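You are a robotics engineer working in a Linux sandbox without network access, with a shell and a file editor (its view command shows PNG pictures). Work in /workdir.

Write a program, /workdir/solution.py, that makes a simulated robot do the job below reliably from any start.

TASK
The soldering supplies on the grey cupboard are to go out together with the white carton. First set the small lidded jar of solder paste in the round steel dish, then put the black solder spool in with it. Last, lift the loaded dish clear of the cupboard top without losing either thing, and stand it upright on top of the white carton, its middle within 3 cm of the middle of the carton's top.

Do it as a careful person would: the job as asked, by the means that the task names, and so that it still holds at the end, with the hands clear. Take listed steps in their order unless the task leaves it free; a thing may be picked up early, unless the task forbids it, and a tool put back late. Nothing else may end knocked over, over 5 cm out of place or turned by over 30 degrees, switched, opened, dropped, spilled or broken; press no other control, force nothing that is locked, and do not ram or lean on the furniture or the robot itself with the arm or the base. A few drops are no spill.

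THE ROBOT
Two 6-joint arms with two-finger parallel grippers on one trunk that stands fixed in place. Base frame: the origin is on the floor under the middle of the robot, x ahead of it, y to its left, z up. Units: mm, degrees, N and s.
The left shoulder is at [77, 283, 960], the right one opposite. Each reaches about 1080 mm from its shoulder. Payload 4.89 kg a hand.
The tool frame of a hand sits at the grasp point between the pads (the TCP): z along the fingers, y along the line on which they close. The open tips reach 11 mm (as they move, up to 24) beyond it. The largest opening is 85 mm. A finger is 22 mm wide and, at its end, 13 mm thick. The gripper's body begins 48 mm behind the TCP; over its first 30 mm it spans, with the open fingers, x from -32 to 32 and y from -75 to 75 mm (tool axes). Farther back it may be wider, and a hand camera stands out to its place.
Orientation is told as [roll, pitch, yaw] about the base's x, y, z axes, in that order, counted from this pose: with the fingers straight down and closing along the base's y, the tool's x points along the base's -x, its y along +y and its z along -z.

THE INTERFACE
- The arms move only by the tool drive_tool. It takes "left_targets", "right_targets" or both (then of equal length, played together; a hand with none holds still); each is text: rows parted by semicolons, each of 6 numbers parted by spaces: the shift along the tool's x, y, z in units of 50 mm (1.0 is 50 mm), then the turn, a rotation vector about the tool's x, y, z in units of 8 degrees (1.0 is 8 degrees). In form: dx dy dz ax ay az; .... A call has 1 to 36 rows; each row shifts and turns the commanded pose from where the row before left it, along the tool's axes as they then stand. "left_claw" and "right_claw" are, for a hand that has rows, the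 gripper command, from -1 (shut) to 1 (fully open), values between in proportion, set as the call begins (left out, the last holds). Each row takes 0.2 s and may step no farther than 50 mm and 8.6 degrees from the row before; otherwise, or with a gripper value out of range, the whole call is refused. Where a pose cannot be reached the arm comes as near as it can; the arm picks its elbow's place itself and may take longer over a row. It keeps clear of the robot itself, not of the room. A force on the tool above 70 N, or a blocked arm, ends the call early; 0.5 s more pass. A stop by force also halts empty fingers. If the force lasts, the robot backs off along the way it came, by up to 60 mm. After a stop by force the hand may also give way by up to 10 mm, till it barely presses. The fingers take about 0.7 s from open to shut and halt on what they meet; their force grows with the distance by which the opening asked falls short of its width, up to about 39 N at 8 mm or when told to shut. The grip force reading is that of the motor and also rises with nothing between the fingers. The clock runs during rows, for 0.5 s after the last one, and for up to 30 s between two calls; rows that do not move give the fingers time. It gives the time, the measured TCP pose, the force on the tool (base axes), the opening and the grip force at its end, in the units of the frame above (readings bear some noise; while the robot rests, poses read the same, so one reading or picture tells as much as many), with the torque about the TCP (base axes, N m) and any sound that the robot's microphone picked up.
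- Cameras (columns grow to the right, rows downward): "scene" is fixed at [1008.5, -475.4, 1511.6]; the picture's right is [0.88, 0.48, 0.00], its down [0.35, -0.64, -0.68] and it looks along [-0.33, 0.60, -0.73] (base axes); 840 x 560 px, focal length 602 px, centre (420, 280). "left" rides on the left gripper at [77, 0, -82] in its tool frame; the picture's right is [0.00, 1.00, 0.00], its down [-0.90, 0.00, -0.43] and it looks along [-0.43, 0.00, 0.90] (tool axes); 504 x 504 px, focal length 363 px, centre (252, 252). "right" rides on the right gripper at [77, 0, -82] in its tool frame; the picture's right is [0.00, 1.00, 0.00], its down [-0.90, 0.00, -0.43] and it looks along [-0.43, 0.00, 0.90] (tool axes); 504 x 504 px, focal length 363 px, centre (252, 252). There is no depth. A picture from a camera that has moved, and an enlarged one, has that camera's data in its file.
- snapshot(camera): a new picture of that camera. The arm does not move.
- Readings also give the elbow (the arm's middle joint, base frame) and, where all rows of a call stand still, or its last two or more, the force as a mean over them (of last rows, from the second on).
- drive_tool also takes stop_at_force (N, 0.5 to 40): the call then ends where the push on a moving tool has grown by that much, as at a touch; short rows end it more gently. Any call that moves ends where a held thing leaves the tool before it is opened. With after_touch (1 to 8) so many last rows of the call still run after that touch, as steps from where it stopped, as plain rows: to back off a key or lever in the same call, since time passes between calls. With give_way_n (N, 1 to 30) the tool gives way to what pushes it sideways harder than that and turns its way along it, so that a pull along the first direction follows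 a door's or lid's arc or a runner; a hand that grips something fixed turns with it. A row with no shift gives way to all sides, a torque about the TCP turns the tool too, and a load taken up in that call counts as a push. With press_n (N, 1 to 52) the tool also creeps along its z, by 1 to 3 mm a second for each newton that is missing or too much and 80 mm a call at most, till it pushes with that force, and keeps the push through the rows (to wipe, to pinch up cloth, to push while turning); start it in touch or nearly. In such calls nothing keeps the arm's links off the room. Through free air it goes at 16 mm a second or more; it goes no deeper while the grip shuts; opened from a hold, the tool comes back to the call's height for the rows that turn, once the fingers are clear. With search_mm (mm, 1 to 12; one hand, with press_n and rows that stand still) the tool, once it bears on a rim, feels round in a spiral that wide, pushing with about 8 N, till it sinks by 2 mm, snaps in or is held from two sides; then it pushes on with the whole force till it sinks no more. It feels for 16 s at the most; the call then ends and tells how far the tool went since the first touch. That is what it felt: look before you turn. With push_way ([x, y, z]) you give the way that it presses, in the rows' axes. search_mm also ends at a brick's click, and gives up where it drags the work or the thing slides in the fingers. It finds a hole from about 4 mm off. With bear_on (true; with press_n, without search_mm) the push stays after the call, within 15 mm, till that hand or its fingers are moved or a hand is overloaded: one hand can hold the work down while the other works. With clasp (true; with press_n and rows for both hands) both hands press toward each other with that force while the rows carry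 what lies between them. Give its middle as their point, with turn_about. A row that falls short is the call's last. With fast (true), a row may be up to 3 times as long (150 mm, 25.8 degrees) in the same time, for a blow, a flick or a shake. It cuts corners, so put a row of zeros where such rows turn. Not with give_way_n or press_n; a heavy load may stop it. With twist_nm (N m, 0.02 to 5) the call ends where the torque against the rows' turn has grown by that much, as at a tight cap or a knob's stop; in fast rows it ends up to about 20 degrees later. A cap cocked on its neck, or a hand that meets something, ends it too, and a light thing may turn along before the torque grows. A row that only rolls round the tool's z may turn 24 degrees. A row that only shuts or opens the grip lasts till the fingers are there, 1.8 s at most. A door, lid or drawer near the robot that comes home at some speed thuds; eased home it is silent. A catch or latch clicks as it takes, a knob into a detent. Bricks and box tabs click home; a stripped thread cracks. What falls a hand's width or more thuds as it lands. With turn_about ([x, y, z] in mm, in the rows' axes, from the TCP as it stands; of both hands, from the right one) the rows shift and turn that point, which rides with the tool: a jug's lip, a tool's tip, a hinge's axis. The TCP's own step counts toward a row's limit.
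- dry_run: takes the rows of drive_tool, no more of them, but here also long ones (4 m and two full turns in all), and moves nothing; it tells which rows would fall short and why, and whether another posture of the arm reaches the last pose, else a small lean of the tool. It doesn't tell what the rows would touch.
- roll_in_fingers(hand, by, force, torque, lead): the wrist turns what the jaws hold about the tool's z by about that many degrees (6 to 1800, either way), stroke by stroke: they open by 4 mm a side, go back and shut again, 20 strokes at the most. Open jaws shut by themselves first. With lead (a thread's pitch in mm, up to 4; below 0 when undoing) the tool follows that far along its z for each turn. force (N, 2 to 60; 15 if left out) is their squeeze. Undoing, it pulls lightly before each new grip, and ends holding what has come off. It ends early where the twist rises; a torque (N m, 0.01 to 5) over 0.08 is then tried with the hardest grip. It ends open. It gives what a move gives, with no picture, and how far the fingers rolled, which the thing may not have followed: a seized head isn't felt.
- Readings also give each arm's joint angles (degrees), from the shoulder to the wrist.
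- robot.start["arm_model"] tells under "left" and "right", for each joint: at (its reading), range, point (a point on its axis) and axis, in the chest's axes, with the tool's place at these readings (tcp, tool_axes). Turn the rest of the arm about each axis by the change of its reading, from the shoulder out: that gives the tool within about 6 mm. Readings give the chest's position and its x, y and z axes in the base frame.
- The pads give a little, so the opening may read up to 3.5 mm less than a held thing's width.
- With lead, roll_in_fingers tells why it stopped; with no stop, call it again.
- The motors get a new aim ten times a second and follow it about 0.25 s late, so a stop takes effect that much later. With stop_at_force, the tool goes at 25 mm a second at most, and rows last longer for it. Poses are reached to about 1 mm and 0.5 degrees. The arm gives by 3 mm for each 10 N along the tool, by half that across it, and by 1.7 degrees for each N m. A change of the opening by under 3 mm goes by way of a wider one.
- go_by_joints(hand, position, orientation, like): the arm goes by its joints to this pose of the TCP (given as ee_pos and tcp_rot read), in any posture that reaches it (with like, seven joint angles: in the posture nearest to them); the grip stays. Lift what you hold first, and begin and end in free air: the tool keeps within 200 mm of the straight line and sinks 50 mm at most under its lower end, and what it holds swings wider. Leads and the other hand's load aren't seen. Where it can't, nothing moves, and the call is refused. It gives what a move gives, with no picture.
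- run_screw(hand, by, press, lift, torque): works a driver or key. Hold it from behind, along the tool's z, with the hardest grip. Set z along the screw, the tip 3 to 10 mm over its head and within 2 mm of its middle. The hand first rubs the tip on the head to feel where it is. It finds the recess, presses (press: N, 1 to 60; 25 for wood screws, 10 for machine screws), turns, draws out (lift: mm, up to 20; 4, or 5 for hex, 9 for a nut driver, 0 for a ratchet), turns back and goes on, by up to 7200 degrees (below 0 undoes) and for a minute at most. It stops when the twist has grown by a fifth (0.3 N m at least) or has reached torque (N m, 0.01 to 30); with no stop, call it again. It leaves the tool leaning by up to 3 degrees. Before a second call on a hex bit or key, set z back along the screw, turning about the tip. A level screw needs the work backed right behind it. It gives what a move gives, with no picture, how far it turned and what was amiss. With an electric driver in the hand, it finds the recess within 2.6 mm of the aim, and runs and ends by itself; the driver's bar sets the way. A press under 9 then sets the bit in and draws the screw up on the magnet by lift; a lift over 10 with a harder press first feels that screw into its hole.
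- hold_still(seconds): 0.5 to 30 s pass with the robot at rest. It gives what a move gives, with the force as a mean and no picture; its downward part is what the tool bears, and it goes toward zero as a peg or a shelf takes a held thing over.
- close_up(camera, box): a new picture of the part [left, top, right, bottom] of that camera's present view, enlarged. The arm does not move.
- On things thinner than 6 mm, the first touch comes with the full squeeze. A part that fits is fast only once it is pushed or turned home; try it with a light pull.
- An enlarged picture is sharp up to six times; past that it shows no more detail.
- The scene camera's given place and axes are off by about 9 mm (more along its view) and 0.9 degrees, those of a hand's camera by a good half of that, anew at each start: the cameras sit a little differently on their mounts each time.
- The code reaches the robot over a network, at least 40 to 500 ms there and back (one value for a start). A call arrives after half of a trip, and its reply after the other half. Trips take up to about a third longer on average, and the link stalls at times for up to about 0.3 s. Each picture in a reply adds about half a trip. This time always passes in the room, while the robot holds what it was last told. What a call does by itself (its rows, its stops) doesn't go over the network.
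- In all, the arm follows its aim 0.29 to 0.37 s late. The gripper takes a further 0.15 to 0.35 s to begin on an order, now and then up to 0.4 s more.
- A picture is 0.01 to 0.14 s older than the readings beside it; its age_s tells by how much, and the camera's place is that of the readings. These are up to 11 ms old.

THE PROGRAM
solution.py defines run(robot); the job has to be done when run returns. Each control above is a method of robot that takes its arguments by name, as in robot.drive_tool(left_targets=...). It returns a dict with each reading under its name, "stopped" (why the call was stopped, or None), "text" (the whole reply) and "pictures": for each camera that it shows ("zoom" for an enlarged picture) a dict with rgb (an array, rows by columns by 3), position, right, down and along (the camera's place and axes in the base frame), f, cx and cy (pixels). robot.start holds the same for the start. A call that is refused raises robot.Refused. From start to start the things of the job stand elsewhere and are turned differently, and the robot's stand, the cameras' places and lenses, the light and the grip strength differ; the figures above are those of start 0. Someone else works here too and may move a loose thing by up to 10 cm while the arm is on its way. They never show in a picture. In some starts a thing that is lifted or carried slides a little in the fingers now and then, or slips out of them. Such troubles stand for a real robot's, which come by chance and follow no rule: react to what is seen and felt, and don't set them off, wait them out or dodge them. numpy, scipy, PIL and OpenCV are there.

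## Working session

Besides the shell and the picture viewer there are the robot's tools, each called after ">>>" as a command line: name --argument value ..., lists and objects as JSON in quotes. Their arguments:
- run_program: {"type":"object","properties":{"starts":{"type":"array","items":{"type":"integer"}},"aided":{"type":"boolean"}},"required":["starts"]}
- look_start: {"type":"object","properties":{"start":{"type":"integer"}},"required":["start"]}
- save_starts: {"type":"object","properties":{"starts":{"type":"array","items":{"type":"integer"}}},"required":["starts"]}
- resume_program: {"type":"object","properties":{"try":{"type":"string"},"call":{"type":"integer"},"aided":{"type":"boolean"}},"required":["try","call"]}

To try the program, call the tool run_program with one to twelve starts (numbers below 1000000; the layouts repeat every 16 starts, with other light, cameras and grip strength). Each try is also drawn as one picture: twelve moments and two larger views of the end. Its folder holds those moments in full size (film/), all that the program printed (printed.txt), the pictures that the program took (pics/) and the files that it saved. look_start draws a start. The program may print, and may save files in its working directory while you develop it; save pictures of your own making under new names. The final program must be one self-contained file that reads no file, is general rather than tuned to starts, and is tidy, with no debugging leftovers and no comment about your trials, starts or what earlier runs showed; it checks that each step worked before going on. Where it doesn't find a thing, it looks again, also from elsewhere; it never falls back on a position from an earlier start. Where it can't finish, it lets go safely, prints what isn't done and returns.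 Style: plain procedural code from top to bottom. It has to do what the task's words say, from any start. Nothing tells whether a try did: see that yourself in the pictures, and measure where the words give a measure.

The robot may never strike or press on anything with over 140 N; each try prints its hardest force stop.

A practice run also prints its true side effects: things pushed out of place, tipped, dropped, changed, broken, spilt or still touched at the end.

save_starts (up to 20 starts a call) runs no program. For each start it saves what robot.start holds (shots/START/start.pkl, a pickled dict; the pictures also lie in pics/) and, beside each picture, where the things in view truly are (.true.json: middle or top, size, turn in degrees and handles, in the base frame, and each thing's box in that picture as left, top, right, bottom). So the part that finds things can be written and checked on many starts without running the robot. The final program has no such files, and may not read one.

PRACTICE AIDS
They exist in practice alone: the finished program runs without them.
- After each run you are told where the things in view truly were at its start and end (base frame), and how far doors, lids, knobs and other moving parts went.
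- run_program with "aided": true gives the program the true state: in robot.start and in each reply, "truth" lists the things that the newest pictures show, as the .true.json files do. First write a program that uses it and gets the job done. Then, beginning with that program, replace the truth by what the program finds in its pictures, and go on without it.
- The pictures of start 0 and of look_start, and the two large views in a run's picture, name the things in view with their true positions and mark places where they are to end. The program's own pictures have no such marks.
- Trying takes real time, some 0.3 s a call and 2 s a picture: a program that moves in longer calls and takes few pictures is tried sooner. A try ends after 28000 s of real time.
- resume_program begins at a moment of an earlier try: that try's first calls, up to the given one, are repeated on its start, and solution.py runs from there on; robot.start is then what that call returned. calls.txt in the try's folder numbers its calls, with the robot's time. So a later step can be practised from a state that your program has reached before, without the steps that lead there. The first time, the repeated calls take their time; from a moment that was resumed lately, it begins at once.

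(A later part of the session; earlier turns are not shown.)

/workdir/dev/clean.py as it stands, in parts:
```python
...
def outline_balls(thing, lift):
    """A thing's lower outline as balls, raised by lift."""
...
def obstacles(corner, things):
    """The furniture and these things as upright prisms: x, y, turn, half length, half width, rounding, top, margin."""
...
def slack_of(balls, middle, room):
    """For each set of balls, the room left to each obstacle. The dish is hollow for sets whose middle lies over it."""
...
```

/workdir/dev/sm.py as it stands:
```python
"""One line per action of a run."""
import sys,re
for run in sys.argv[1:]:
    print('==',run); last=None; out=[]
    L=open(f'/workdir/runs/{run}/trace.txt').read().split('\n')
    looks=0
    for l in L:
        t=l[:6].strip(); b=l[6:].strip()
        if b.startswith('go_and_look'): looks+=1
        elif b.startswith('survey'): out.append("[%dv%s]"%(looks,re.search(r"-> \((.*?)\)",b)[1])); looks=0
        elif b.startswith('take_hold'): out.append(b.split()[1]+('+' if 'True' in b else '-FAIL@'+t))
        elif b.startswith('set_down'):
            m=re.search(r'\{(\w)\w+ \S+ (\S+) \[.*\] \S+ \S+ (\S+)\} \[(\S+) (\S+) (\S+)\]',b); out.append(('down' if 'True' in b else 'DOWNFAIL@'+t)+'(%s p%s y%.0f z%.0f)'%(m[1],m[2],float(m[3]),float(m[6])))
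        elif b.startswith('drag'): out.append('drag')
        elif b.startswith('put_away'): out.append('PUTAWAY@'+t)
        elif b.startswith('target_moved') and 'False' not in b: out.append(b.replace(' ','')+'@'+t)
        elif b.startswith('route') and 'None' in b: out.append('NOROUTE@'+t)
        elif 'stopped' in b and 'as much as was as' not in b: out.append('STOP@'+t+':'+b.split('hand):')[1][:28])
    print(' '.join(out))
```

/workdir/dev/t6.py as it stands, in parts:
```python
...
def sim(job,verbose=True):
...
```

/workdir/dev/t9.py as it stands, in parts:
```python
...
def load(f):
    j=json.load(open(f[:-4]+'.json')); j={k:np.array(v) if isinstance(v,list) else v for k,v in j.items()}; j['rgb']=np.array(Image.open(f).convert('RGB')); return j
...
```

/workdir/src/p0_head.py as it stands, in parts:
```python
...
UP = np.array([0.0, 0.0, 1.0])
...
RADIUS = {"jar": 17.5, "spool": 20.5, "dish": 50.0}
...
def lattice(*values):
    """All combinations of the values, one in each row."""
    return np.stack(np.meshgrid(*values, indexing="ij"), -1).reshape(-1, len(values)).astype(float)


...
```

```bash
cd /workdir && ls shots | head -40 | tr '\n' ' '; echo; cat dev/t6.py; ls dev
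```

```text
0 1 10 11 12 13 14 15 2 3 4 5 6 7 8 9 
import json,time,sys
exec(open('dev/clean.py').read())
np.set_printoptions(precision=1,suppress=True,linewidth=200)
def world(s):
    T={}
    for c in ['scene','left','right']:
        for t in json.load(open(f'shots/{s}/pics/000_{c}.true.json'))['things']: T[t['name']]=t
    th={}
    for k,n in {'jar':'solder paste jar','spool':'solder spool','dish':'steel dish','carton':'sealed carton of phone screens'}.items():
        th[k]={'kind':k,'base':np.array([*T[n]['centre'][:2],800.]),'turn':float(T[n]['yaw']) if k=='carton' else 0.}
    th['spool']['turn']=(T['solder spool']['yaw']+224.)%360; th['spool']['base']-=6*heading(th['spool']['turn'])
    c=th['jar']['base']*[1,1,0]-[187,-270,0]
    bare=c+lattice(np.arange(50,200,16),np.arange(-480,-225,16),[800])
    return {'things':th,'corner':c,'busy':'left','detours':0,'tried':[],'bare':bare}
COSTS=[]
for _n in ('plan_move','plan_drag'):
    def _w(f):
        def g(*a):
            r=f(*a); COSTS.append(r[0]); return r
        return g
    globals()[_n]=_w(globals()[_n])
def sim(job,verbose=True):
    out=[]
    for i in range(8):
        step=next_step(job)
        if step is None: return True,out
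        kind,sf=step; t=time.process_time(); COSTS.clear(); plan=choose_plan(job,kind,sf); cs='c'+'/'.join('%.1f'%c for c in COSTS)
        th=job['things'][kind]
        if plan is None: out.append('STUCK '+kind); return False,out
        if plan[0] is carry:
            sf,g,sp=plan[1:]; d=sp[:3]-job['things']['dish']['base']
            out.append('%s>%s %s p%d y%d>%d o%d%s %s %.0fs'%(kind,sf.__name__[:4],g['hand'][0],g['pitch'],g['yaw'],sp[3],g['opening']-GRIPPED_WIDTH[kind],' l%d'%g['lean'] if kind=='dish' else ' r%.0f'%np.hypot(*d[:2]),cs,time.process_time()-t))
            t=time.process_time(); p0=holding_poses(g,th['base'],np.array([g['yaw']]))[0]; h=g['hand']
            r1=find_route(h,np.r_[job['corner'][:2]+[75,-350],1050,0,0,0],raised(p0,42),hand_balls(85),room_without(job))
            o=outline_balls({'kind':kind,'base':g['held'],'turn':th['turn']-g['yaw']},-3); o[:,:3]=o[:,:3]@tool_axes(np.r_[0,0,0,0,p0[4:]])
            e=entry_over(job,kind,sp[:3]); p0[2]+=e[2]-th['base'][2]
            r2=find_route(h,p0,holding_poses(g,e,sp[3:4])[0],np.vstack([hand_balls(GRIPPED_WIDTH[kind]),o]),room_without(job,*carried_with(job,kind)))
            out[-1]+=' R%s/%s %.0fs'%(r1 and len(r1),r2 and len(r2),time.process_time()-t)
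            for k in carried_with(job,kind)[1:]: job['things'][k]['base']=sp[:3]+turned(job['things'][k]['base']-th['base'],sp[3]-g['yaw'])
            th['base']=sp[:3].copy(); th['turn']+=sp[3]-g['yaw']; job['busy']=g['hand']
        else:
            out.append('drag %s %s %s %s'%(kind,plan[2][3:],plan[3][:2],cs)); th['base']=th['base']+plan[3]
    return False,out
def one(s):
    ok,out=sim(world(s)); return '%d %s %s'%(s,ok,' | '.join(out))
if __name__=='__main__':
    from multiprocessing import Pool
    for l in Pool(2).imap(one,[int(a) for a in sys.argv[1:]] or range(16)): print(l,flush=True)
a.png
allviews.pkl
b.png
ba.py
base.py
base2.py
cartoncases.pkl
clean.py
collect.py
e1.py
e2.py
e3.py
e4.py
e5.py
e6.py
e7.py
ed.py
fing.py
fing2.py
grid.py
m0.png
m1.png
m2.png
m3.png
meas.py
mk.sh
mont.py
mounts.pkl
room.py
room2.py
sm.py
t10.py
t11.py
t12.py
t13.py
t14.py
t15.py
t16.py
t17.py
t18.py
t2.py
t3.py
t4.py
t5.py
t6.py
t7.py
t8.py
t9.py
t_see.py
tr.sh
trace.py
x1.py
```

```bash
cd /workdir && cat > /tmp/l.py <<'E'
import json,numpy as np
names=set()
for s in range(16):
    T={}
    for c in ['scene','left','right']:
        for t in json.load(open(f'shots/{s}/pics/000_{c}.true.json'))['things']: T[t['name']]=t
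    names|=set(T)
    j=np.array(T['solder paste jar']['centre'][:2]); c=j-[187,-270]
    f=lambda n: '(%4.0f,%5.0f,%4.0f)'%(*(np.array(T[n]['centre'][:2])-c),T[n]['yaw']) if n in T else '-'
    print(s,'corner',c,'jar',T['solder paste jar']['yaw'],'dish',f('steel dish'),'spool',f('solder spool'),'carton',f('sealed carton of phone screens'),'phone',f('blue keypad phone'),'fb',f('flat battery'),'nb',f('new battery'),'chg',f('battery charger'))
T={}
for c in ['scene','left','right']:
    for t in json.load(open(f'shots/0/pics/000_{c}.true.json'))['things']: T[t['name']]=t
for n,t in T.items():
    if 'drawer' not in n: print(n,np.array(t.get('centre',t.get('top',[0,0,0])))-[733,420,0],t.get('size'))
E
python3 /tmp/l.py; nproc
```

```text
0 corner [733. 420.] jar -90.0 dish ( 101, -376,  55) spool ( 111, -249, -29) carton (  97, -560, -90) phone (  97, -730, -90) fb ( 117, -160, -94) nb ( 117,  -70, -84) chg -
1 corner [733. 370.] jar -90.0 dish ( 117, -370, -90) spool (  63, -269,  60) carton (  97, -560, -90) phone - fb ( 117, -160, -94) nb ( 117,  -70, -84) chg -
2 corner [733. 420.] jar -90.0 dish ( 117, -370, -90) spool (  68, -244, 179) carton (  97, -560, -90) phone (  97, -730, -90) fb ( 117, -160, -94) nb ( 117,  -70, -84) chg -
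3 corner [733. 420.] jar -90.0 dish (  72, -358,  11) spool ( 229, -206,  57) carton (  97, -560, -90) phone (  97, -730, -90) fb - nb - chg -
4 corner [733. 420.] jar -90.0 dish ( 117, -370, -90) spool (  71, -237, 176) carton (  97, -560, -90) phone - fb ( 117, -160, -94) nb ( 117,  -70, -84) chg -
5 corner [733. 470.] jar -90.0 dish (  74, -372,  92) spool ( 118, -258, 144) carton (  89, -567, -82) phone (  97, -730, -90) fb ( 117, -160, -94) nb ( 117,  -70, -84) chg -
6 corner [733. 370.] jar -90.0 dish ( 178, -361,  81) spool (  62, -330,  -5) carton (  97, -560, -90) phone (  97, -730, -90) fb - nb - chg -
7 corner [733. 370.] jar -90.0 dish (  90, -374,  78) spool ( 111, -252,  -5) carton (  97, -560, -90) phone (  97, -730, -90) fb ( 117, -160, -94) nb ( 117,  -70, -84) chg -
8 corner [733. 470.] jar -90.0 dish ( 117, -370, -90) spool ( 214, -349,  91) carton (  82, -564, -72) phone (  97, -730, -90) fb ( 117, -160, -94) nb ( 117,  -70, -84) chg -
9 corner [733. 420.] jar -90.0 dish ( 103, -384,  10) spool (  40,  -38, -93) carton (  97, -560, -90) phone (  97, -730, -90) fb ( 117, -160, -94) nb ( 117,  -70, -84) chg -
10 corner [733. 420.] jar -90.0 dish (  90, -391,  86) spool ( 195, -193,-126) carton (  97, -560, -90) phone (  97, -730, -90) fb ( 117, -160, -94) nb ( 117,  -70, -84) chg -
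11 corner [433. 420.] jar -90.0 dish (  79, -379,  91) spool ( 240, -211, -90) carton (  67, -570,  91) phone (  97, -730, -90) fb ( 117, -160, -94) nb ( 117,  -70, -84) chg ( 257, -480, -90)
12 corner [733. 370.] jar -90.0 dish (  66, -367,  96) spool ( 192, -346,  50) carton (  97, -560, -90) phone - fb - nb - chg -
13 corner [783. 370.] jar -90.0 dish ( 116, -395, -91) spool ( 221, -343, 140) carton (  74, -572, 100) phone - fb ( 117, -160, -94) nb ( 117,  -70, -84) chg -
14 corner [733. 420.] jar -90.0 dish (  89, -279,  78) spool ( 204, -135,  -7) carton (  96, -593,  90) phone (  97, -730, -90) fb ( 117, -160, -94) nb ( 117,  -70, -84) chg -
15 corner [683. 420.] jar -90.0 dish (  81, -367,  12) spool ( 120, -247, -79) carton (  97, -560, -90) phone (  97, -730, -90) fb ( 117, -160, -94) nb - chg -
solder paste jar [ 187. -270.  814.] [31.0, 31.0, 29.0]
steel dish [ 101. -376.  818.] [100.0, 100.0, 35.0]
solder spool [ 111. -249.  815.] [51.0, 50.0, 29.0]
sealed carton of phone screens [  97. -560.  830.] [200.0, 110.0, 60.0]
blue keypad phone [  97. -730.  806.] [48.0, 112.0, 13.0]
new battery [117. -70. 802.] [64.0, 81.0, 4.0]
flat battery [ 117. -160.  802.] [64.0, 81.0, 4.0]
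wiping cloth [ 261. -693.  803.] None
lid [ 187. -270.  825.] [35.0, 35.0, 9.0]
2
```

View /workdir/runs/018_start91/film.png

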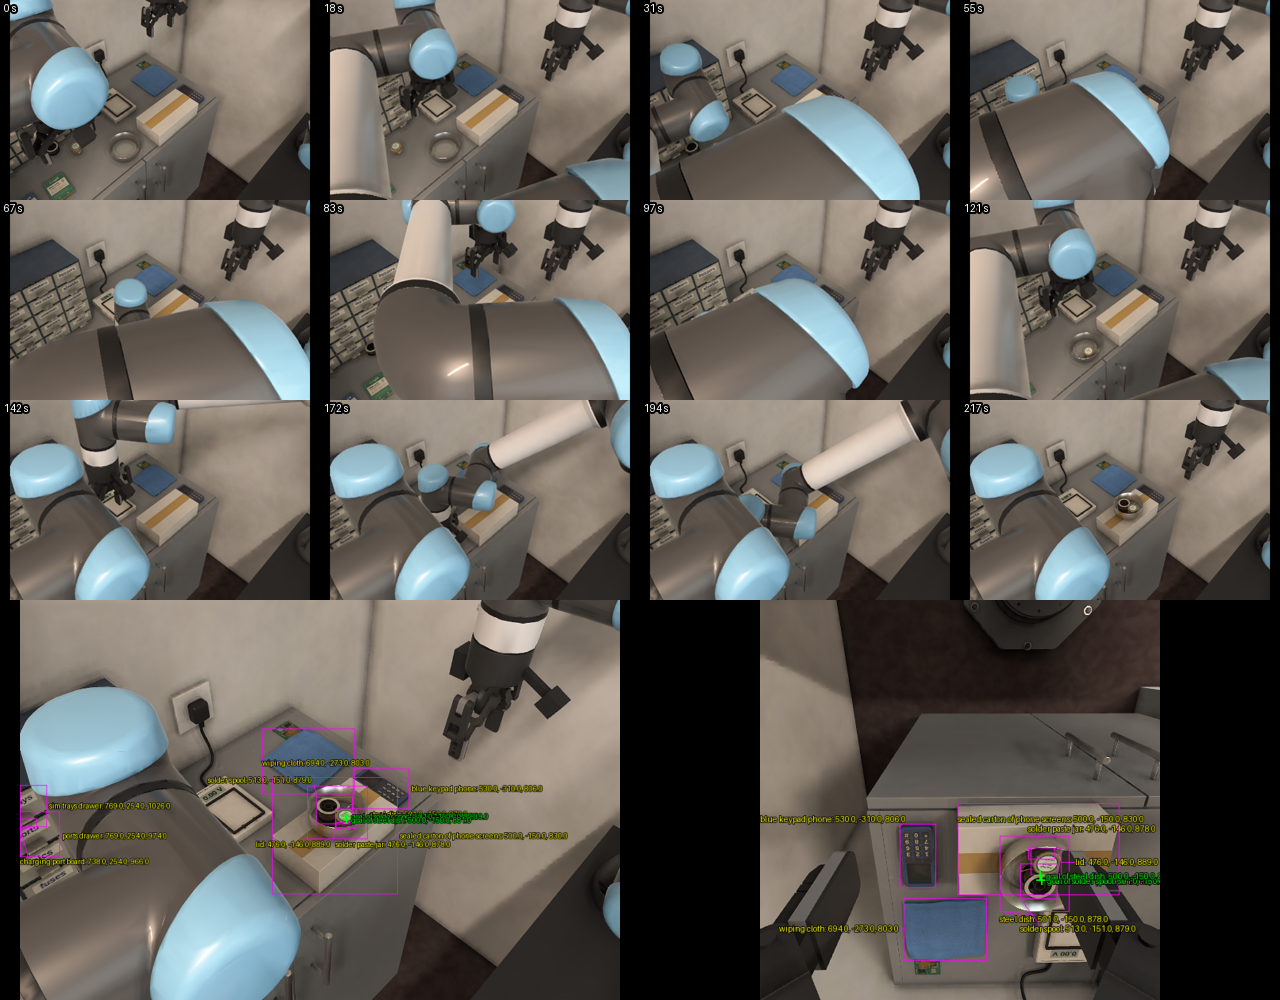

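```bash
cd /workdir && cat > dev/fuzz.py <<'E'
import sys
src=open('dev/t6.py').read().split("if __name__")[0]; exec(src)
def rworld(seed):
    rng=np.random.default_rng(seed)
    c=np.array([rng.choice([733,733,733,733,783,683,633,533,433]),rng.choice([370,420,420,470,320]),0.])
    flat=[(117,-160,42,34),(117,-70,42,34),(97,-730,58,26),(261,-693,80,80)]
    def onflat(p,r): return any(abs(p[0]-x)<a+r and abs(p[1]-y)<b+r for x,y,a,b in flat)
    while True:
        carton={'kind':'carton','base':c+[rng.uniform(65,110),rng.uniform(-600,-545),800],'turn':90+rng.uniform(-20,20)}
        th={'carton':carton}; ok=True
        for k in ('jar','dish','spool'):
            for t in range(200):
                if k=='jar': p=np.array([187,-270.]) if rng.random()<0.7 else np.array([rng.uniform(30,225),rng.uniform(-430,-30)])
                elif k=='dish': p=np.array([rng.uniform(55,195),rng.uniform(-420,-240)])
                else: p=np.array([rng.uniform(35,242),rng.uniform(-430,-30)])
                if onflat(p,RADIUS[k]): continue
                o={'kind':k,'base':c+[*p,800],'turn':rng.uniform(0,360) if k=='spool' else 0.}
                room=obstacles(c,list(th.values()))
                s=slack_of(outline_balls(o,6),o['base']+[1000,0,0],room)
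                if s[1:].min()>3 and all(np.linalg.norm(o['base']-q['base'])>RADIUS[k]+RADIUS[q['kind']]+3 for q in th.values() if q['kind']!='carton'): th[k]=o; break
            else: ok=False
        if ok: break
    bare=[]
    for p in lattice(np.arange(50,196,16),np.arange(-470,-40,16)):
        if onflat(p,28): continue
        q=c+[*p,800]
        if slack_of(np.r_[q+10*UP,0][None],q+[1000,0,0],obstacles(c,list(th.values())))[1:].min()>28 and np.linalg.norm(q-th['dish']['base'])>78: bare.append(q)
    return {'things':th,'corner':c,'busy':'left','detours':0,'tried':[],'bare':np.array(bare).reshape(-1,3)}
def one(s):
    job=rworld(s); c=job['corner']; th=job['things']
    d='c%s '%c[:2]+' '.join('%s(%.0f,%.0f%s)'%(k[0],*(th[k]['base']-c)[:2],',%.0f'%th[k]['turn'] if k in('spool','carton') else '') for k in th)
    try: ok,out=sim(job)
    except Exception as e: ok,out=False,['EXC '+repr(e)]
    return '%d %s %s || %s'%(s,ok,d,' | '.join(out))
if __name__=='__main__':
    from multiprocessing import Pool
    a=[int(x) for x in sys.argv[1:]]
    for l in Pool(2).imap(one,range(*a) if len(a)==2 and a[1]-a[0]>20 else a): print(l,flush=True)
E
OMP_NUM_THREADS=1 nohup nice python3 dev/fuzz.py 0 200 > dev/fuzz1.txt 2>&1 &
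sleep 1; echo started
```

```text
started
```

>>> run_program --starts '[92,93,94,95,104,105,106,107,108,109,110,99]' --aided true

```text
start 92: the program ran to its end; ended at 151 s after 104 calls; force stops 0; side effects: none; picture: runs/019_start92/film.png
truly, at the start (base frame, mm): solder paste jar middle [920.0, 100.0, 814.0], turned -90.0 degrees; steel dish middle [799.0, 3.0, 818.0], turned 96.0 degrees; solder spool middle [925.0, 24.0, 815.0], turned 50.0 degrees; sealed carton of phone screens middle [830.0, -190.0, 830.0], turned -90.0 degrees; blue keypad phone middle [830.0, -360.0, 806.0], turned -90.0 degrees; flat battery middle [850.0, 210.0, 802.0], turned -94.0 degrees; new battery middle [850.0, 300.0, 802.0], turned -84.0 degrees; wiping cloth middle [994.0, -323.0, 803.0]
truly, at the end (base frame, mm): solder paste jar middle [808.0, -185.0, 878.0], turned -101.0 degrees; steel dish middle [833.0, -191.0, 878.0], turned 98.0 degrees; solder spool middle [845.0, -195.0, 879.0], turned 8.0 degrees; sealed carton of phone screens middle [830.0, -190.0, 830.0], turned -90.0 degrees
truly, parts that move: buzzers drawer slides from 0 (shut) to 113 (open) mm: 0 at the start, 0 to 0 on the way, 0 at the end; shields drawer slides from 0 (shut) to 113 (open) mm: -0 at the start, -0 to -0 on the way, -0 at the end; speakers drawer slides from 0 (shut) to 113 (open) mm: -0 at the start, -0 to -0 on the way, -0 at the end; flex strips drawer slides from 0 (shut) to 113 (open) mm: 0 at the start, 0 to 0 on the way, 0 at the end; sockets drawer slides from 0 (shut) to 113 (open) mm: -0 at the start, -0 to -0 on the way, -0 at the end; antennas drawer slides from 0 (shut) to 113 (open) mm: -0 at the start, -0 to -0 on the way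, -0 at the end; picks drawer slides from 0 (shut) to 113 (open) mm: 0 at the start, 0 to 0 on the way, 0 at the end; sim trays drawer slides from 0 (shut) to 113 (open) mm: 0 at the start, 0 to 0 on the way, 0 at the end
The jar and the spool are in the dish, and the dish stands on the middle of the carton.

start 93: the program ran to its end; ended at 279 s after 175 calls; force stops 0; side effects: none; picture: runs/019_start93/film.png
truly, at the start (base frame, mm): solder paste jar middle [970.0, 100.0, 814.0], turned -90.0 degrees; steel dish middle [899.0, -25.0, 818.0], turned -91.0 degrees; solder spool middle [1004.0, 27.0, 815.0], turned 140.0 degrees; sealed carton of phone screens middle [857.0, -202.0, 830.0], turned 100.0 degrees; blue keypad phone middle [880.0, -360.0, 806.0], turned -90.0 degrees
truly, at the end (base frame, mm): solder paste jar middle [834.0, -209.0, 878.0], turned -64.0 degrees; steel dish middle [857.0, -202.0, 878.0], turned -66.0 degrees; solder spool middle [867.0, -197.0, 879.0], turned -73.0 degrees; sealed carton of phone screens middle [857.0, -202.0, 830.0], turned 100.0 degrees
truly, parts that move: buzzers drawer slides from 0 (shut) to 113 (open) mm: 0 at the start, 0 to 0 on the way, 0 at the end; shields drawer slides from 0 (shut) to 113 (open) mm: -0 at the start, -0 to -0 on the way, -0 at the end; sockets drawer slides from 0 (shut) to 113 (open) mm: -0 at the start, -0 to -0 on the way, -0 at the end; picks drawer slides from 0 (shut) to 113 (open) mm: 0 at the start, 0 to 0 on the way, 0 at the end; odds drawer slides from 0 (shut) to 113 (open) mm: -0 at the start, -0 to -0 on the way, -0 at the end; clips drawer slides from 0 (shut) to 113 (open) mm: 0 at the start, 0 to 0 on the way, 0 at the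 end; caps drawer slides from 0 (shut) to 113 (open) mm: 0 at the start, 0 to 0 on the way, 0 at the end; flex strips drawer slides from 0 (shut) to 113 (open) mm: 0 at the start, 0 to 0 on the way, 0 at the end
The jar and the spool are in the dish, and the dish stands on the middle of the carton.

start 94: the program ran to its end; ended at 229 s after 125 calls; force stops 0; side effects: none; picture: runs/019_start94/film.png
truly, at the start (base frame, mm): solder paste jar middle [920.0, 150.0, 814.0], turned -90.0 degrees; steel dish middle [822.0, 141.0, 818.0], turned 78.0 degrees; solder spool middle [937.0, 285.0, 815.0], turned -7.0 degrees; sealed carton of phone screens middle [829.0, -173.0, 830.0], turned 90.0 degrees; blue keypad phone middle [830.0, -310.0, 806.0], turned -90.0 degrees
truly, at the end (base frame, mm): solder paste jar middle [805.0, -173.0, 878.0], turned -99.0 degrees; steel dish middle [830.0, -175.0, 878.0], turned 78.0 degrees; solder spool middle [842.0, -174.0, 879.0], turned 3.0 degrees; sealed carton of phone screens middle [829.0, -173.0, 830.0], turned 90.0 degrees
truly, parts that move: buzzers drawer slides from 0 (shut) to 113 (open) mm: 0 at the start, 0 to 0 on the way, 0 at the end; shields drawer slides from 0 (shut) to 113 (open) mm: -0 at the start, -0 to -0 on the way, -0 at the end; speakers drawer slides from 0 (shut) to 113 (open) mm: -0 at the start, -0 to -0 on the way, -0 at the end; flex strips drawer slides from 0 (shut) to 113 (open) mm: 0 at the start, 0 to 0 on the way, 0 at the end; sockets drawer slides from 0 (shut) to 113 (open) mm: -0 at the start, -0 to -0 on the way, -0 at the end; antennas drawer slides from 0 (shut) to 113 (open) mm: -0 at the start, -0 to -0 on the way, -0 at the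 end; picks drawer slides from 0 (shut) to 113 (open) mm: 0 at the start, 0 to 0 on the way, 0 at the end; sim trays drawer slides from 0 (shut) to 113 (open) mm: 0 at the start, 0 to 0 on the way, 0 at the end
The jar and the spool are in the dish, and the dish stands on the middle of the carton.

start 95: the program ran to its end; ended at 174 s after 97 calls; force stops 0; side effects: none; picture: runs/019_start95/film.png
truly, at the start (base frame, mm): solder paste jar middle [870.0, 150.0, 814.0], turned -90.0 degrees; steel dish middle [764.0, 53.0, 818.0], turned 12.0 degrees; solder spool middle [803.0, 173.0, 815.0], turned -79.0 degrees; sealed carton of phone screens middle [780.0, -140.0, 830.0], turned -90.0 degrees; blue keypad phone middle [780.0, -310.0, 806.0], turned -90.0 degrees; flat battery middle [800.0, 260.0, 802.0], turned -94.0 degrees; new battery middle [800.0, 350.0, 802.0], turned -84.0 degrees
truly, at the end (base frame, mm): solder paste jar middle [755.0, -134.0, 878.0], turned -101.0 degrees; steel dish middle [780.0, -139.0, 878.0], turned 12.0 degrees; solder spool middle [792.0, -140.0, 879.0], turned 2.0 degrees; sealed carton of phone screens middle [780.0, -140.0, 830.0], turned -90.0 degrees
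truly, parts that move: buzzers drawer slides from 0 (shut) to 113 (open) mm: 0 at the start, 0 to 0 on the way, 0 at the end; shields drawer slides from 0 (shut) to 113 (open) mm: -0 at the start, -0 to -0 on the way, -0 at the end; speakers drawer slides from 0 (shut) to 113 (open) mm: -0 at the start, -0 to -0 on the way, -0 at the end; flex strips drawer slides from 0 (shut) to 113 (open) mm: 0 at the start, 0 to 0 on the way, 0 at the end; sockets drawer slides from 0 (shut) to 113 (open) mm: -0 at the start, -0 to -0 on the way, -0 at the end; antennas drawer slides from 0 (shut) to 113 (open) mm: -0 at the start, -0 to -0 on the way, -0 at the end; picks drawer slides from 0 (shut) to 113 (open) mm: 0 at the start, 0 to 0 on the way, 0 at the end; sim trays drawer slides from 0 (shut) to 113 (open) mm: 0 at the start, 0 to 0 on the way, 0 at the end
The jar and the spool are in the dish, and the dish stands on the middle of the carton.

start 104: the program ran to its end; ended at 209 s after 140 calls; force stops 0; side effects: none; picture: runs/019_start104/film.png
truly, at the start (base frame, mm): solder paste jar middle [920.0, 200.0, 814.0], turned -90.0 degrees; steel dish middle [850.0, 100.0, 818.0], turned -90.0 degrees; solder spool middle [946.0, 121.0, 815.0], turned 91.0 degrees; sealed carton of phone screens middle [815.0, -94.0, 830.0], turned -72.0 degrees; flat battery middle [850.0, 310.0, 802.0], turned -94.0 degrees; new battery middle [850.0, 400.0, 802.0], turned -84.0 degrees; blue keypad phone middle [830.0, -260.0, 806.0], turned -90.0 degrees; lid middle [920.0, 200.0, 825.0], turned -90.0 degrees
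truly, at the end (base frame, mm): solder paste jar middle [790.0, -92.0, 878.0], turned -107.0 degrees; steel dish middle [816.0, -95.0, 878.0], turned -86.0 degrees; solder spool middle [828.0, -96.0, 878.0], turned 6.0 degrees; sealed carton of phone screens middle [815.0, -94.0, 830.0], turned -72.0 degrees
truly, parts that move: buzzers drawer slides from 0 (shut) to 113 (open) mm: 0 at the start, 0 to 0 on the way, 0 at the end; shields drawer slides from 0 (shut) to 113 (open) mm: -0 at the start, -0 to -0 on the way, -0 at the end; speakers drawer slides from 0 (shut) to 113 (open) mm: -0 at the start, -0 to -0 on the way, -0 at the end; flex strips drawer slides from 0 (shut) to 113 (open) mm: 0 at the start, 0 to 0 on the way, 0 at the end; sockets drawer slides from 0 (shut) to 113 (open) mm: -0 at the start, -0 to -0 on the way, -0 at the end; antennas drawer slides from 0 (shut) to 113 (open) mm: -0 at the start, -0 to -0 on the way, -0 at the end; picks drawer slides from 0 (shut) to 113 (open) mm: 0 at the start, 0 to 0 on the way, 0 at the end; sim trays drawer slides from 0 (shut) to 113 (open) mm: 0 at the start, 0 to 0 on the way, 0 at the end
The jar and the spool are in the dish, and the dish stands on the middle of the carton.

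start 105: the program ran to its end; ended at 382 s after 214 calls; force stops 0; side effects: none; picture: runs/019_start105/film.png
truly, at the start (base frame, mm): solder paste jar middle [920.0, 150.0, 814.0], turned -90.0 degrees; steel dish middle [836.0, 36.0, 818.0], turned 10.0 degrees; solder spool middle [773.0, 382.0, 815.0], turned -93.0 degrees; sealed carton of phone screens middle [830.0, -140.0, 830.0], turned -90.0 degrees; blue keypad phone middle [830.0, -310.0, 806.0], turned -90.0 degrees; new battery middle [850.0, 350.0, 802.0], turned -84.0 degrees; flat battery middle [850.0, 260.0, 802.0], turned -94.0 degrees
truly, at the end (base frame, mm): solder paste jar middle [818.0, -120.0, 878.0], turned -100.0 degrees; steel dish middle [830.0, -142.0, 878.0], turned 7.0 degrees; solder spool middle [844.0, -148.0, 879.0], turned -122.0 degrees; sealed carton of phone screens middle [830.0, -140.0, 830.0], turned -90.0 degrees
truly, parts that move: buzzers drawer slides from 0 (shut) to 113 (open) mm: 0 at the start, 0 to 0 on the way, 0 at the end; shields drawer slides from 0 (shut) to 113 (open) mm: -0 at the start, -0 to -0 on the way, -0 at the end; speakers drawer slides from 0 (shut) to 113 (open) mm: -0 at the start, -0 to -0 on the way, -0 at the end; flex strips drawer slides from 0 (shut) to 113 (open) mm: 0 at the start, 0 to 0 on the way, 0 at the end; sockets drawer slides from 0 (shut) to 113 (open) mm: -0 at the start, -0 to -0 on the way, -0 at the end; antennas drawer slides from 0 (shut) to 113 (open) mm: -0 at the start, -0 to -0 on the way, -0 at the end; picks drawer slides from 0 (shut) to 113 (open) mm: 0 at the start, 0 to 0 on the way, 0 at the end; sim trays drawer slides from 0 (shut) to 113 (open) mm: 0 at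 the start, 0 to 0 on the way, 0 at the end
The jar and the spool are in the dish, and the dish stands on the middle of the carton.

start 106: the program ran to its end; ended at 202 s after 135 calls; force stops 0; side effects: none; picture: runs/019_start106/film.png
truly, at the start (base frame, mm): solder paste jar middle [920.0, 150.0, 814.0], turned -90.0 degrees; steel dish middle [823.0, 29.0, 818.0], turned 86.0 degrees; solder spool middle [928.0, 226.0, 815.0], turned -126.0 degrees; sealed carton of phone screens middle [830.0, -140.0, 830.0], turned -90.0 degrees; blue keypad phone middle [830.0, -310.0, 806.0], turned -90.0 degrees; new battery middle [850.0, 350.0, 802.0], turned -84.0 degrees; flat battery middle [850.0, 260.0, 802.0], turned -94.0 degrees; wiping cloth middle [994.0, -273.0, 803.0]
truly, at the end (base frame, mm): solder paste jar middle [807.0, -144.0, 878.0], turned -56.0 degrees; steel dish middle [830.0, -139.0, 878.0], turned 119.0 degrees; solder spool middle [843.0, -137.0, 879.0], turned -73.0 degrees; sealed carton of phone screens middle [830.0, -140.0, 830.0], turned -90.0 degrees
truly, parts that move: buzzers drawer slides from 0 (shut) to 113 (open) mm: 0 at the start, 0 to 0 on the way, 0 at the end; shields drawer slides from 0 (shut) to 113 (open) mm: -0 at the start, -0 to -0 on the way, -0 at the end; speakers drawer slides from 0 (shut) to 113 (open) mm: -0 at the start, -0 to -0 on the way, -0 at the end; flex strips drawer slides from 0 (shut) to 113 (open) mm: 0 at the start, 0 to 0 on the way, 0 at the end; sockets drawer slides from 0 (shut) to 113 (open) mm: -0 at the start, -0 to -0 on the way, -0 at the end; antennas drawer slides from 0 (shut) to 113 (open) mm: -0 at the start, -0 to -0 on the way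, -0 at the end; picks drawer slides from 0 (shut) to 113 (open) mm: 0 at the start, 0 to 0 on the way, 0 at the end; sim trays drawer slides from 0 (shut) to 113 (open) mm: 0 at the start, 0 to 0 on the way, 0 at the end
The jar and the spool are in the dish, and the dish stands on the middle of the carton.

start 107: the program ran to its end; ended at 190 s after 148 calls; force stops 0; side effects: none; picture: runs/019_start107/film.png
truly, at the start (base frame, mm): solder paste jar middle [620.0, 150.0, 814.0], turned -90.0 degrees; steel dish middle [512.0, 41.0, 818.0], turned 91.0 degrees; solder spool middle [673.0, 209.0, 815.0], turned -90.0 degrees; sealed carton of phone screens middle [500.0, -150.0, 830.0], turned 91.0 degrees; blue keypad phone middle [530.0, -310.0, 806.0], turned -90.0 degrees; battery charger middle [690.0, -60.0, 813.0], turned -90.0 degrees; buzzers drawer middle [769.0, 77.0, 1026.0], slid to 0.0 (shut 0.0, open 113.0); battery charger plug middle [843.0, -120.0, 930.0], turned -90.0 degrees; wiping cloth middle [694.0, -272.0, 803.0]; shields drawer middle [769.0, 77.0, 974.0], slid to -0.0 (shut 0.0, open 113.0); flat battery middle [550.0, 260.0, 802.0], turned -94.0 degrees; sockets drawer middle [769.0, 77.0, 922.0], slid to -0.0 (shut 0.0, open 113.0); new battery middle [550.0, 350.0, 802.0], turned -84.0 degrees; battery charger cord middle [811.0, -104.0, 830.0]; lid middle [620.0, 150.0, 825.0], turned -90.0 degrees; picks drawer middle [769.0, 77.0, 870.0], slid to 0.0 (shut 0.0, open 113.0)
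truly, at the end (base frame, mm): solder paste jar middle [475.0, -145.0, 878.0], turned -89.0 degrees; steel dish middle [500.0, -150.0, 878.0], turned 93.0 degrees; solder spool middle [512.0, -153.0, 879.0], turned -96.0 degrees; sealed carton of phone screens middle [500.0, -150.0, 830.0], turned 91.0 degrees; lid middle [475.0, -145.0, 889.0], turned -89.0 degrees; blue keypad phone middle [530.0, -310.0, 806.0], turned -90.0 degrees; flat battery middle [550.0, 260.0, 802.0], turned -94.0 degrees; new battery middle [550.0, 350.0, 802.0], turned -84.0 degrees; sim trays drawer middle [769.0, 255.0, 1026.0], slid to 0.0 (shut 0.0, open 113.0); speakers drawer middle [769.0, 166.0, 1026.0], slid to -0.0 (shut 0.0, open 113.0); ports drawer middle [769.0, 255.0, 974.0], slid to 0.0 (shut 0.0, open 113.0); screws drawer middle [769.0, 344.0, 1026.0], slid to 0.0 (shut 0.0, open 113.0); wiping cloth middle [694.0, -272.0, 803.0]
truly, parts that move: buzzers drawer slides from 0 (shut) to 113 (open) mm: 0 at the start, 0 to 0 on the way, 0 at the end; shields drawer slides from 0 (shut) to 113 (open) mm: -0 at the start, -0 to -0 on the way, -0 at the end; sockets drawer slides from 0 (shut) to 113 (open) mm: -0 at the start, -0 to -0 on the way, -0 at the end; picks drawer slides from 0 (shut) to 113 (open) mm: 0 at the start, 0 to 0 on the way, 0 at the end; sim trays drawer slides from 0 (shut) to 113 (open) mm: 0 at the start, 0 to 0 on the way, 0 at the end; speakers drawer slides from 0 (shut) to 113 (open) mm: -0 at the start, -0 to -0 on the way, -0 at the end; flex strips drawer slides from 0 (shut) to 113 (open) mm: 0 at the start, 0 to 0 on the way, 0 at the end; antennas drawer slides from 0 (shut) to 113 (open) mm: -0 at the start, -0 to -0 on the way,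 -0 at the end
The jar and the spool are in the dish, and the dish stands on the middle of the carton.

start 108: the program ran to its end; ended at 161 s after 105 calls; force stops 0; side effects: none; picture: runs/019_start108/film.png
truly, at the start (base frame, mm): solder paste jar middle [920.0, 100.0, 814.0], turned -90.0 degrees; steel dish middle [799.0, 3.0, 818.0], turned 96.0 degrees; solder spool middle [925.0, 24.0, 815.0], turned 50.0 degrees; sealed carton of phone screens middle [830.0, -190.0, 830.0], turned -90.0 degrees; blue keypad phone middle [830.0, -360.0, 806.0], turned -90.0 degrees; new battery middle [850.0, 300.0, 802.0], turned -84.0 degrees
truly, at the end (base frame, mm): solder paste jar middle [806.0, -187.0, 878.0], turned -99.0 degrees; steel dish middle [831.0, -190.0, 878.0], turned 99.0 degrees; solder spool middle [844.0, -194.0, 879.0], turned 2.0 degrees; sealed carton of phone screens middle [830.0, -190.0, 830.0], turned -90.0 degrees
truly, parts that move: buzzers drawer slides from 0 (shut) to 113 (open) mm: 0 at the start, 0 to 0 on the way, 0 at the end; shields drawer slides from 0 (shut) to 113 (open) mm: -0 at the start, -0 to -0 on the way, -0 at the end; speakers drawer slides from 0 (shut) to 113 (open) mm: -0 at the start, -0 to -0 on the way, -0 at the end; flex strips drawer slides from 0 (shut) to 113 (open) mm: 0 at the start, 0 to 0 on the way, 0 at the end; sockets drawer slides from 0 (shut) to 113 (open) mm: -0 at the start, -0 to -0 on the way, -0 at the end; picks drawer slides from 0 (shut) to 113 (open) mm: 0 at the start, 0 to 0 on the way, 0 at the end; sim trays drawer slides from 0 (shut) to 113 (open) mm: 0 at the start, 0 to 0 on the way, 0 at the end; lenses drawer slides from 0 (shut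) to 113 (open) mm: -0 at the start, -0 to -0 on the way, -0 at the end
The jar and the spool are in the dish, and the dish stands on the middle of the carton.

start 109: the program ran to its end; ended at 265 s after 151 calls; force stops 0; side effects: none; picture: runs/019_start109/film.png
truly, at the start (base frame, mm): solder paste jar middle [970.0, 100.0, 814.0], turned -90.0 degrees; steel dish middle [899.0, -25.0, 818.0], turned -91.0 degrees; solder spool middle [1004.0, 27.0, 815.0], turned 140.0 degrees; sealed carton of phone screens middle [857.0, -202.0, 830.0], turned 100.0 degrees; blue keypad phone middle [880.0, -360.0, 806.0], turned -90.0 degrees; flat battery middle [900.0, 210.0, 802.0], turned -94.0 degrees
truly, at the end (base frame, mm): solder paste jar middle [830.0, -198.0, 878.0], turned -89.0 degrees; steel dish middle [855.0, -201.0, 878.0], turned -90.0 degrees; solder spool middle [865.0, -201.0, 879.0], turned -88.0 degrees; sealed carton of phone screens middle [857.0, -202.0, 830.0], turned 100.0 degrees
truly, parts that move: buzzers drawer slides from 0 (shut) to 113 (open) mm: 0 at the start, 0 to 0 on the way, 0 at the end; shields drawer slides from 0 (shut) to 113 (open) mm: -0 at the start, -0 to -0 on the way, -0 at the end; speakers drawer slides from 0 (shut) to 113 (open) mm: -0 at the start, -0 to -0 on the way, -0 at the end; sockets drawer slides from 0 (shut) to 113 (open) mm: -0 at the start, -0 to -0 on the way, -0 at the end; flex strips drawer slides from 0 (shut) to 113 (open) mm: 0 at the start, 0 to 0 on the way, 0 at the end; antennas drawer slides from 0 (shut) to 113 (open) mm: -0 at the start, -0 to -0 on the way, -0 at the end; picks drawer slides from 0 (shut) to 113 (open) mm: 0 at the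 start, 0 to 0 on the way, 0 at the end; minus contact pin slides from 0 (shut) to 3 (open) mm: -0 at the start, -0 to -0 on the way, -0 at the end
The jar and the spool are in the dish, and the dish stands on the middle of the carton.

start 110: the program ran to its end; ended at 208 s after 126 calls; force stops 0; side effects: none; picture: runs/019_start110/film.png
truly, at the start (base frame, mm): solder paste jar middle [920.0, 150.0, 814.0], turned -90.0 degrees; steel dish middle [822.0, 141.0, 818.0], turned 78.0 degrees; solder spool middle [937.0, 285.0, 815.0], turned -7.0 degrees; sealed carton of phone screens middle [829.0, -173.0, 830.0], turned 90.0 degrees; blue keypad phone middle [830.0, -310.0, 806.0], turned -90.0 degrees; new battery middle [850.0, 350.0, 802.0], turned -84.0 degrees
truly, at the end (base frame, mm): solder paste jar middle [806.0, -170.0, 878.0], turned -99.0 degrees; steel dish middle [831.0, -174.0, 878.0], turned 80.0 degrees; solder spool middle [843.0, -177.0, 879.0], turned -5.0 degrees; sealed carton of phone screens middle [829.0, -173.0, 830.0], turned 90.0 degrees
truly, parts that move: buzzers drawer slides from 0 (shut) to 113 (open) mm: 0 at the start, 0 to 0 on the way, 0 at the end; shields drawer slides from 0 (shut) to 113 (open) mm: -0 at the start, -0 to -0 on the way, -0 at the end; speakers drawer slides from 0 (shut) to 113 (open) mm: -0 at the start, -0 to -0 on the way, -0 at the end; flex strips drawer slides from 0 (shut) to 113 (open) mm: 0 at the start, 0 to 0 on the way, 0 at the end; sockets drawer slides from 0 (shut) to 113 (open) mm: -0 at the start, -0 to -0 on the way, -0 at the end; antennas drawer slides from 0 (shut) to 113 (open) mm: -0 at the start, -0 to -0 on the way, -0 at the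 end; picks drawer slides from 0 (shut) to 113 (open) mm: 0 at the start, 0 to 0 on the way, 0 at the end; sim trays drawer slides from 0 (shut) to 113 (open) mm: 0 at the start, 0 to 0 on the way, 0 at the end
The jar and the spool are in the dish, and the dish stands on the middle of the carton.

start 99: the program ran to its end; ended at 360 s after 266 calls; force stops 0; side effects: none; picture: runs/019_start99/film.png
truly, at the start (base frame, mm): solder paste jar middle [920.0, 150.0, 814.0], turned -90.0 degrees; steel dish middle [805.0, 62.0, 818.0], turned 11.0 degrees; solder spool middle [962.0, 214.0, 815.0], turned 57.0 degrees; sealed carton of phone screens middle [830.0, -140.0, 830.0], turned -90.0 degrees; blue keypad phone middle [830.0, -310.0, 806.0], turned -90.0 degrees; flat battery middle [850.0, 260.0, 802.0], turned -94.0 degrees; new battery middle [850.0, 350.0, 802.0], turned -84.0 degrees; lid middle [920.0, 150.0, 825.0], turned -90.0 degrees; sim trays drawer middle [1069.0, 254.0, 1026.0], slid to 0.0 (shut 0.0, open 113.0); screws drawer middle [1069.0, 343.0, 1026.0], slid to 0.0 (shut 0.0, open 113.0); speakers drawer middle [1069.0, 165.0, 1026.0], slid to -0.0 (shut 0.0, open 113.0); ports drawer middle [1069.0, 254.0, 974.0], slid to 0.0 (shut 0.0, open 113.0); wiping cloth middle [994.0, -273.0, 803.0]
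truly, at the end (base frame, mm): solder paste jar middle [778.0, 68.0, 818.0], turned -110.0 degrees; steel dish middle [803.0, 64.0, 818.0], turned 12.0 degrees; solder spool middle [962.0, 214.0, 815.0], turned 57.0 degrees; sealed carton of phone screens middle [830.0, -140.0, 830.0], turned -90.0 degrees
truly, parts that move: sim trays drawer slides from 0 (shut) to 113 (open) mm: 0 at the start, 0 to 0 on the way, 0 at the end; screws drawer slides from 0 (shut) to 113 (open) mm: 0 at the start, 0 to 0 on the way, 0 at the end; speakers drawer slides from 0 (shut) to 113 (open) mm: -0 at the start, -0 to -0 on the way, -0 at the end; ports drawer slides from 0 (shut) to 113 (open) mm: 0 at the start, 0 to 0 on the way, 0 at the end; buzzers drawer slides from 0 (shut) to 113 (open) mm: 0 at the start, 0 to 0 on the way, 0 at the end; shields drawer slides from 0 (shut) to 113 (open) mm: -0 at the start, -0 to -0 on the way, -0 at the end; flex strips drawer slides from 0 (shut) to 113 (open) mm: 0 at the start, 0 to 0 on the way, 0 at the end; sockets drawer slides from 0 (shut) to 113 (open) mm: -0 at the start, -0 to -0 on the way, -0 at the end
the dish is not on the carton, and the spool is not in its place in the dish: it failed too often
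```

```bash
cd /workdir; python3 dev/sm.py $(ls runs | grep ^019); awk '$1>60 && $1<150' runs/019_start99/trace.txt | grep -v 'spot_round\|find_corner\|find_carton' | cut -c1-220 | head -50; wc -l dev/fuzz1.txt; grep -c False dev/fuzz1.txt
```

```text
== 019_start104
[1v] jar+ down(l p-10 y10 z805) [1v] spool+ down(l p-20 y-20 z800) [1v] spool+ down(l p0 y-40 z804) [1v] dish+ down(l p0 y10 z860) [1v]
== 019_start105
[6v] jar+ down(l p-10 y-20 z804) [6v] spool+ STOP@180.9: the held thing left the too PUTAWAY@187.7 [6v] spool+ down(l p-30 y-20 z804) [1v] dish+ PUTAWAY@322.7 [1v] dish+ down(l p-10 y-60 z860) [1v]
== 019_start106
[1v] jar+ down(l p-10 y-20 z804) [1v] spool+ down(l p-20 y30 z800) [1v] spool+ down(l p-10 y-20 z804) [1v] dish+ down(l p-10 y-30 z860) [1v]
== 019_start107
[4v] jar+ down(l p-10 y-10 z805) [4v] drag [1v] spool+ down(l p-10 y-20 z804) [1v] dish+ down(l p0 y-30 z860) [1v]
== 019_start108
[1v] jar+ down(l p-10 y0 z804) [1v] spool+ down(r p-20 y50 z804) [1v] dish+ down(r p-10 y0 z860) [1v]
== 019_start109
[1v] jar+ down(l p-20 y-10 z804) [1v] drag [1v] drag [1v] spool+ down(l p-20 y-50 z800) [1v] spool+ down(l p-20 y-20 z804) [1v] dish+ down(l p-20 y0 z860) [1v]
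== 019_start110
[1v] jar+ down(l p-10 y0 z804) [1v] spool+ down(l p-30 y30 z800) [1v] spool+ down(l p-10 y-30 z804) [1v] dish+ down(l p-10 y10 z860) [1v]
== 019_start92
[1v] jar+ down(l p-10 y0 z804) [1v] spool+ down(r p-20 y50 z804) [1v] dish+ down(r p-10 y0 z860) [1v]
== 019_start93
[1v] jar+ down(l p-20 y-10 z804) [1v] drag [1v] spool+ STOP@105.8: the held thing left the too PUTAWAY@111.7 [1v] spool+ down(l p-20 y-60 z800) [1v] spool+ STOP@183.9: the held thing left the too PUTAWAY@188.6 [1v] spool+ down(l p-20 y-20 z804) [1v] dish+ down(l p-20 y-20 z860) [1v]
== 019_start94
[1v] jar+ down(l p-10 y0 z805) [1v] spool+ down(l p-30 y30 z800) [1v] spool+ down(l p0 y-20 z804) [1v] dish+ down(r p-10 y20 z860) [1v]
== 019_start95
[1v] jar+ down(l p-10 y0 z804) [1v] spool+ down(l p0 y-70 z804) [1v] dish+ down(l p0 y0 z860) [1v]
== 019_start99
[4v] jar+ down(l p-10 y10 z804) [4v] drag [4v] drag [4v] drag [4v] drag [4v] drag [4v] drag [4v] drag [4v] drag [4v] drag [4v] drag [4v]
 60.6 take_hold jar -> True 
 65.0    TRUTH ('jar', [779.0, 66.0, 861.0], -110.0, 0) ('dish', [805.0, 62.0, 818.0], 11.0, 0) ('spool', [962.0, 214.0, 815.0], 57.0, 0) ('screens', [830.0, -140.0, 830.0], -90.0, 0)
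 65.0 measure_round jar [780.2 66.1 846.5] -> ([780.8 66.0 846.0] 0.74) 
 65.0 measure_round jar [780.2 66.1 841.5] -> ([760.6 72.2 856.2] 0.25) 
 65.0 measure_round jar [780.2 66.1 836.5] -> ([783.1 66.4 830.3] 0.44) 
 65.0    TRUTH ('jar', [779.0, 67.0, 861.0], -110.0, 0) ('dish', [805.0, 62.0, 818.0], 11.0, 0) ('spool', [962.0, 214.0, 815.0], 57.0, 0) ('screens', [830.0, -140.0, 830.0], -90.0, 0)
 65.0 measure_round dish [803.9 61.9 799.7] -> ([804.9 61.8 800.0] 0.56) 
 65.0 still_there dish -> [1.0 -0.1 0.3] 
 65.0 target_moved dish -> False 
 65.0 settle  -> [-0.1 -0.1 -0.7 0.0 0.0 0.0] 
 65.0    drive left [783.7, 65.5, 845.1] [0.0, -9.9, -9.9] F [-0.1, 0.5, -0.5] open 34.2 
 67.9 settle  -> [0.4 -0.1 -0.8 0.0 0.0 0.0] 
 67.9    drive left [784.0, 65.6, 837.6] [0.0, -9.9, -9.9] F [0.2, 0.7, 0.3] open 34.2 stopped in row 9 (left hand): the force on the tool changed by as much as was asked; the c
 70.2    drive left [784.0, 65.6, 837.6] [0.0, -9.9, -9.9] F [0.0, -0.2, 0.4] open 40.5 
 73.7 set_down {left 0 -10 [-3.5 -0.0 -34.9] 48.00 0.41 10.00} [780.8 66.0 804.0] -> True 
 75.5    drive left [803.4, 70.6, 1050.9] [0.1, -0.3, 0.0] F [0.5, 0.2, -0.1] open 85.1 
 78.1    TRUTH ('jar', [778.0, 68.0, 818.0], -110.0, 0) ('dish', [803.0, 64.0, 818.0], 12.0, 0) ('spool', [962.0, 214.0, 815.0], 57.0, 0) ('screens', [830.0, -140.0, 830.0], -90.0, 0)
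 78.1 go_and_look [859.0 70.0 820.0] 340 0 -> (left .) 
 78.1 identify carton -> {carton [829.1 -140.8 800.0] 89.26} 
 78.1 measure_round dish [800.0 60.0 800.0] -> ([801.7 63.7 799.7] 0.99) 
 78.1 identify dish -> {dish [801.7 63.7 799.7] 0.00} 
 78.1 measure_round jar [776.2 68.1 804.0] -> ([776.8 68.3 803.9] 1.00) 
 78.1 identify jar -> {jar [776.8 68.3 803.9] 0.00} 
 78.1 identify spool -> None 
 83.1    TRUTH ('jar', [778.0, 68.0, 818.0], -110.0, 0) ('dish', [803.0, 64.0, 818.0], 12.0, 0) ('spool', [962.0, 214.0, 815.0], 57.0, 0) ('screens', [830.0, -140.0, 830.0], -90.0, 0)
 83.1 go_and_look [859.0 -140.0 820.0] 340 0 -> (left .) 
 83.1 identify spool -> None 
 87.7    TRUTH ('jar', [778.0, 68.0, 818.0], -110.0, 0) ('dish', [803.0, 64.0, 818.0], 12.0, 0) ('spool', [962.0, 214.0, 815.0], 57.0, 0) ('screens', [830.0, -140.0, 830.0], -90.0, 0)
 87.7 go_and_look [869.0 280.0 820.0] 340 20 -> (left .) 
 87.7 measure_round spool [960.0 221.0 800.0] -> ([960.7 220.8 799.6] 1.00) 
 87.7 identify spool -> {spool [960.7 220.8 799.6] 280.00 False} 
 91.2    TRUTH ('jar', [778.0, 68.0, 818.0], -110.0, 0) ('dish', [803.0, 64.0, 818.0], 12.0, 0) ('spool', [962.0, 214.0, 815.0], 57.0, 0) ('screens', [830.0, -140.0, 830.0], -90.0, 0)
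 91.2 go_and_look [960.7 220.8 819.6] 240 35 -> (left .) 
 91.2 measure_round spool [961.0 221.0 800.0] -> ([961.2 220.6 799.7] 0.99) 
 91.2 identify spool -> {spool [961.2 220.6 799.7] 278.00 True} 
 91.2 survey  -> () (4s)
 91.2 plan_move spool dish_spots -> (inf None None) 
 91.2 plan_move spool table_spots -> (inf None None) 
 91.2 plan_drag spool -> (1.98 left [947.5 216.9 845.5 15.0 0.0 -50.0] [-44.3 -7.8 0.0]) 
 91.2    drive left [918.4, 190.5, 949.7] [-0.2, -15.0, 34.9] F [0.7, 0.8, 0.3] open 3.7 
 99.2    TRUTH ('jar', [778.0, 68.0, 818.0], -110.0, 0) ('dish', [803.0, 64.0, 818.0], 12.0, 0) ('spool', [962.0, 214.0, 815.0], 57.0, 0) ('screens', [830.0, -140.0, 830.0], -90.0, 0)
 99.2 measure_round spool [961.2 220.6 799.7] -> ([962.7 220.8 799.8] 0.54) 
 99.2 still_there spool -> None 
 99.2 drag spool -> None 
102.2    drive left [802.7, 71.3, 1051.1] [-0.1, 0.0, -0.2] F [0.0, -0.1, -0.3] open 84.9 
104.8    TRUTH ('jar', [778.0, 68.0, 818.0], -110.0, 0) ('dish', [803.0, 64.0, 818.0], 12.0, 0) ('spool', [962.0, 214.0, 815.0], 57.0, 0) ('screens', [830.0, -140.0, 830.0], -90.0, 0)
104.8 go_and_look [859.0 70.0 820.0] 340 0 -> (left .) 
104.8 identify carton -> {carton [828.9 -140.8 800.0] 89.32} 
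104.8 measure_round dish [799.0 60.0 800.0] -> ([801.6 63.7 799.7] 1.00) 
104.8 identify dish -> {dish [801.6 63.7 799.7] 0.00} 
64 dev/fuzz1.txt
2
```

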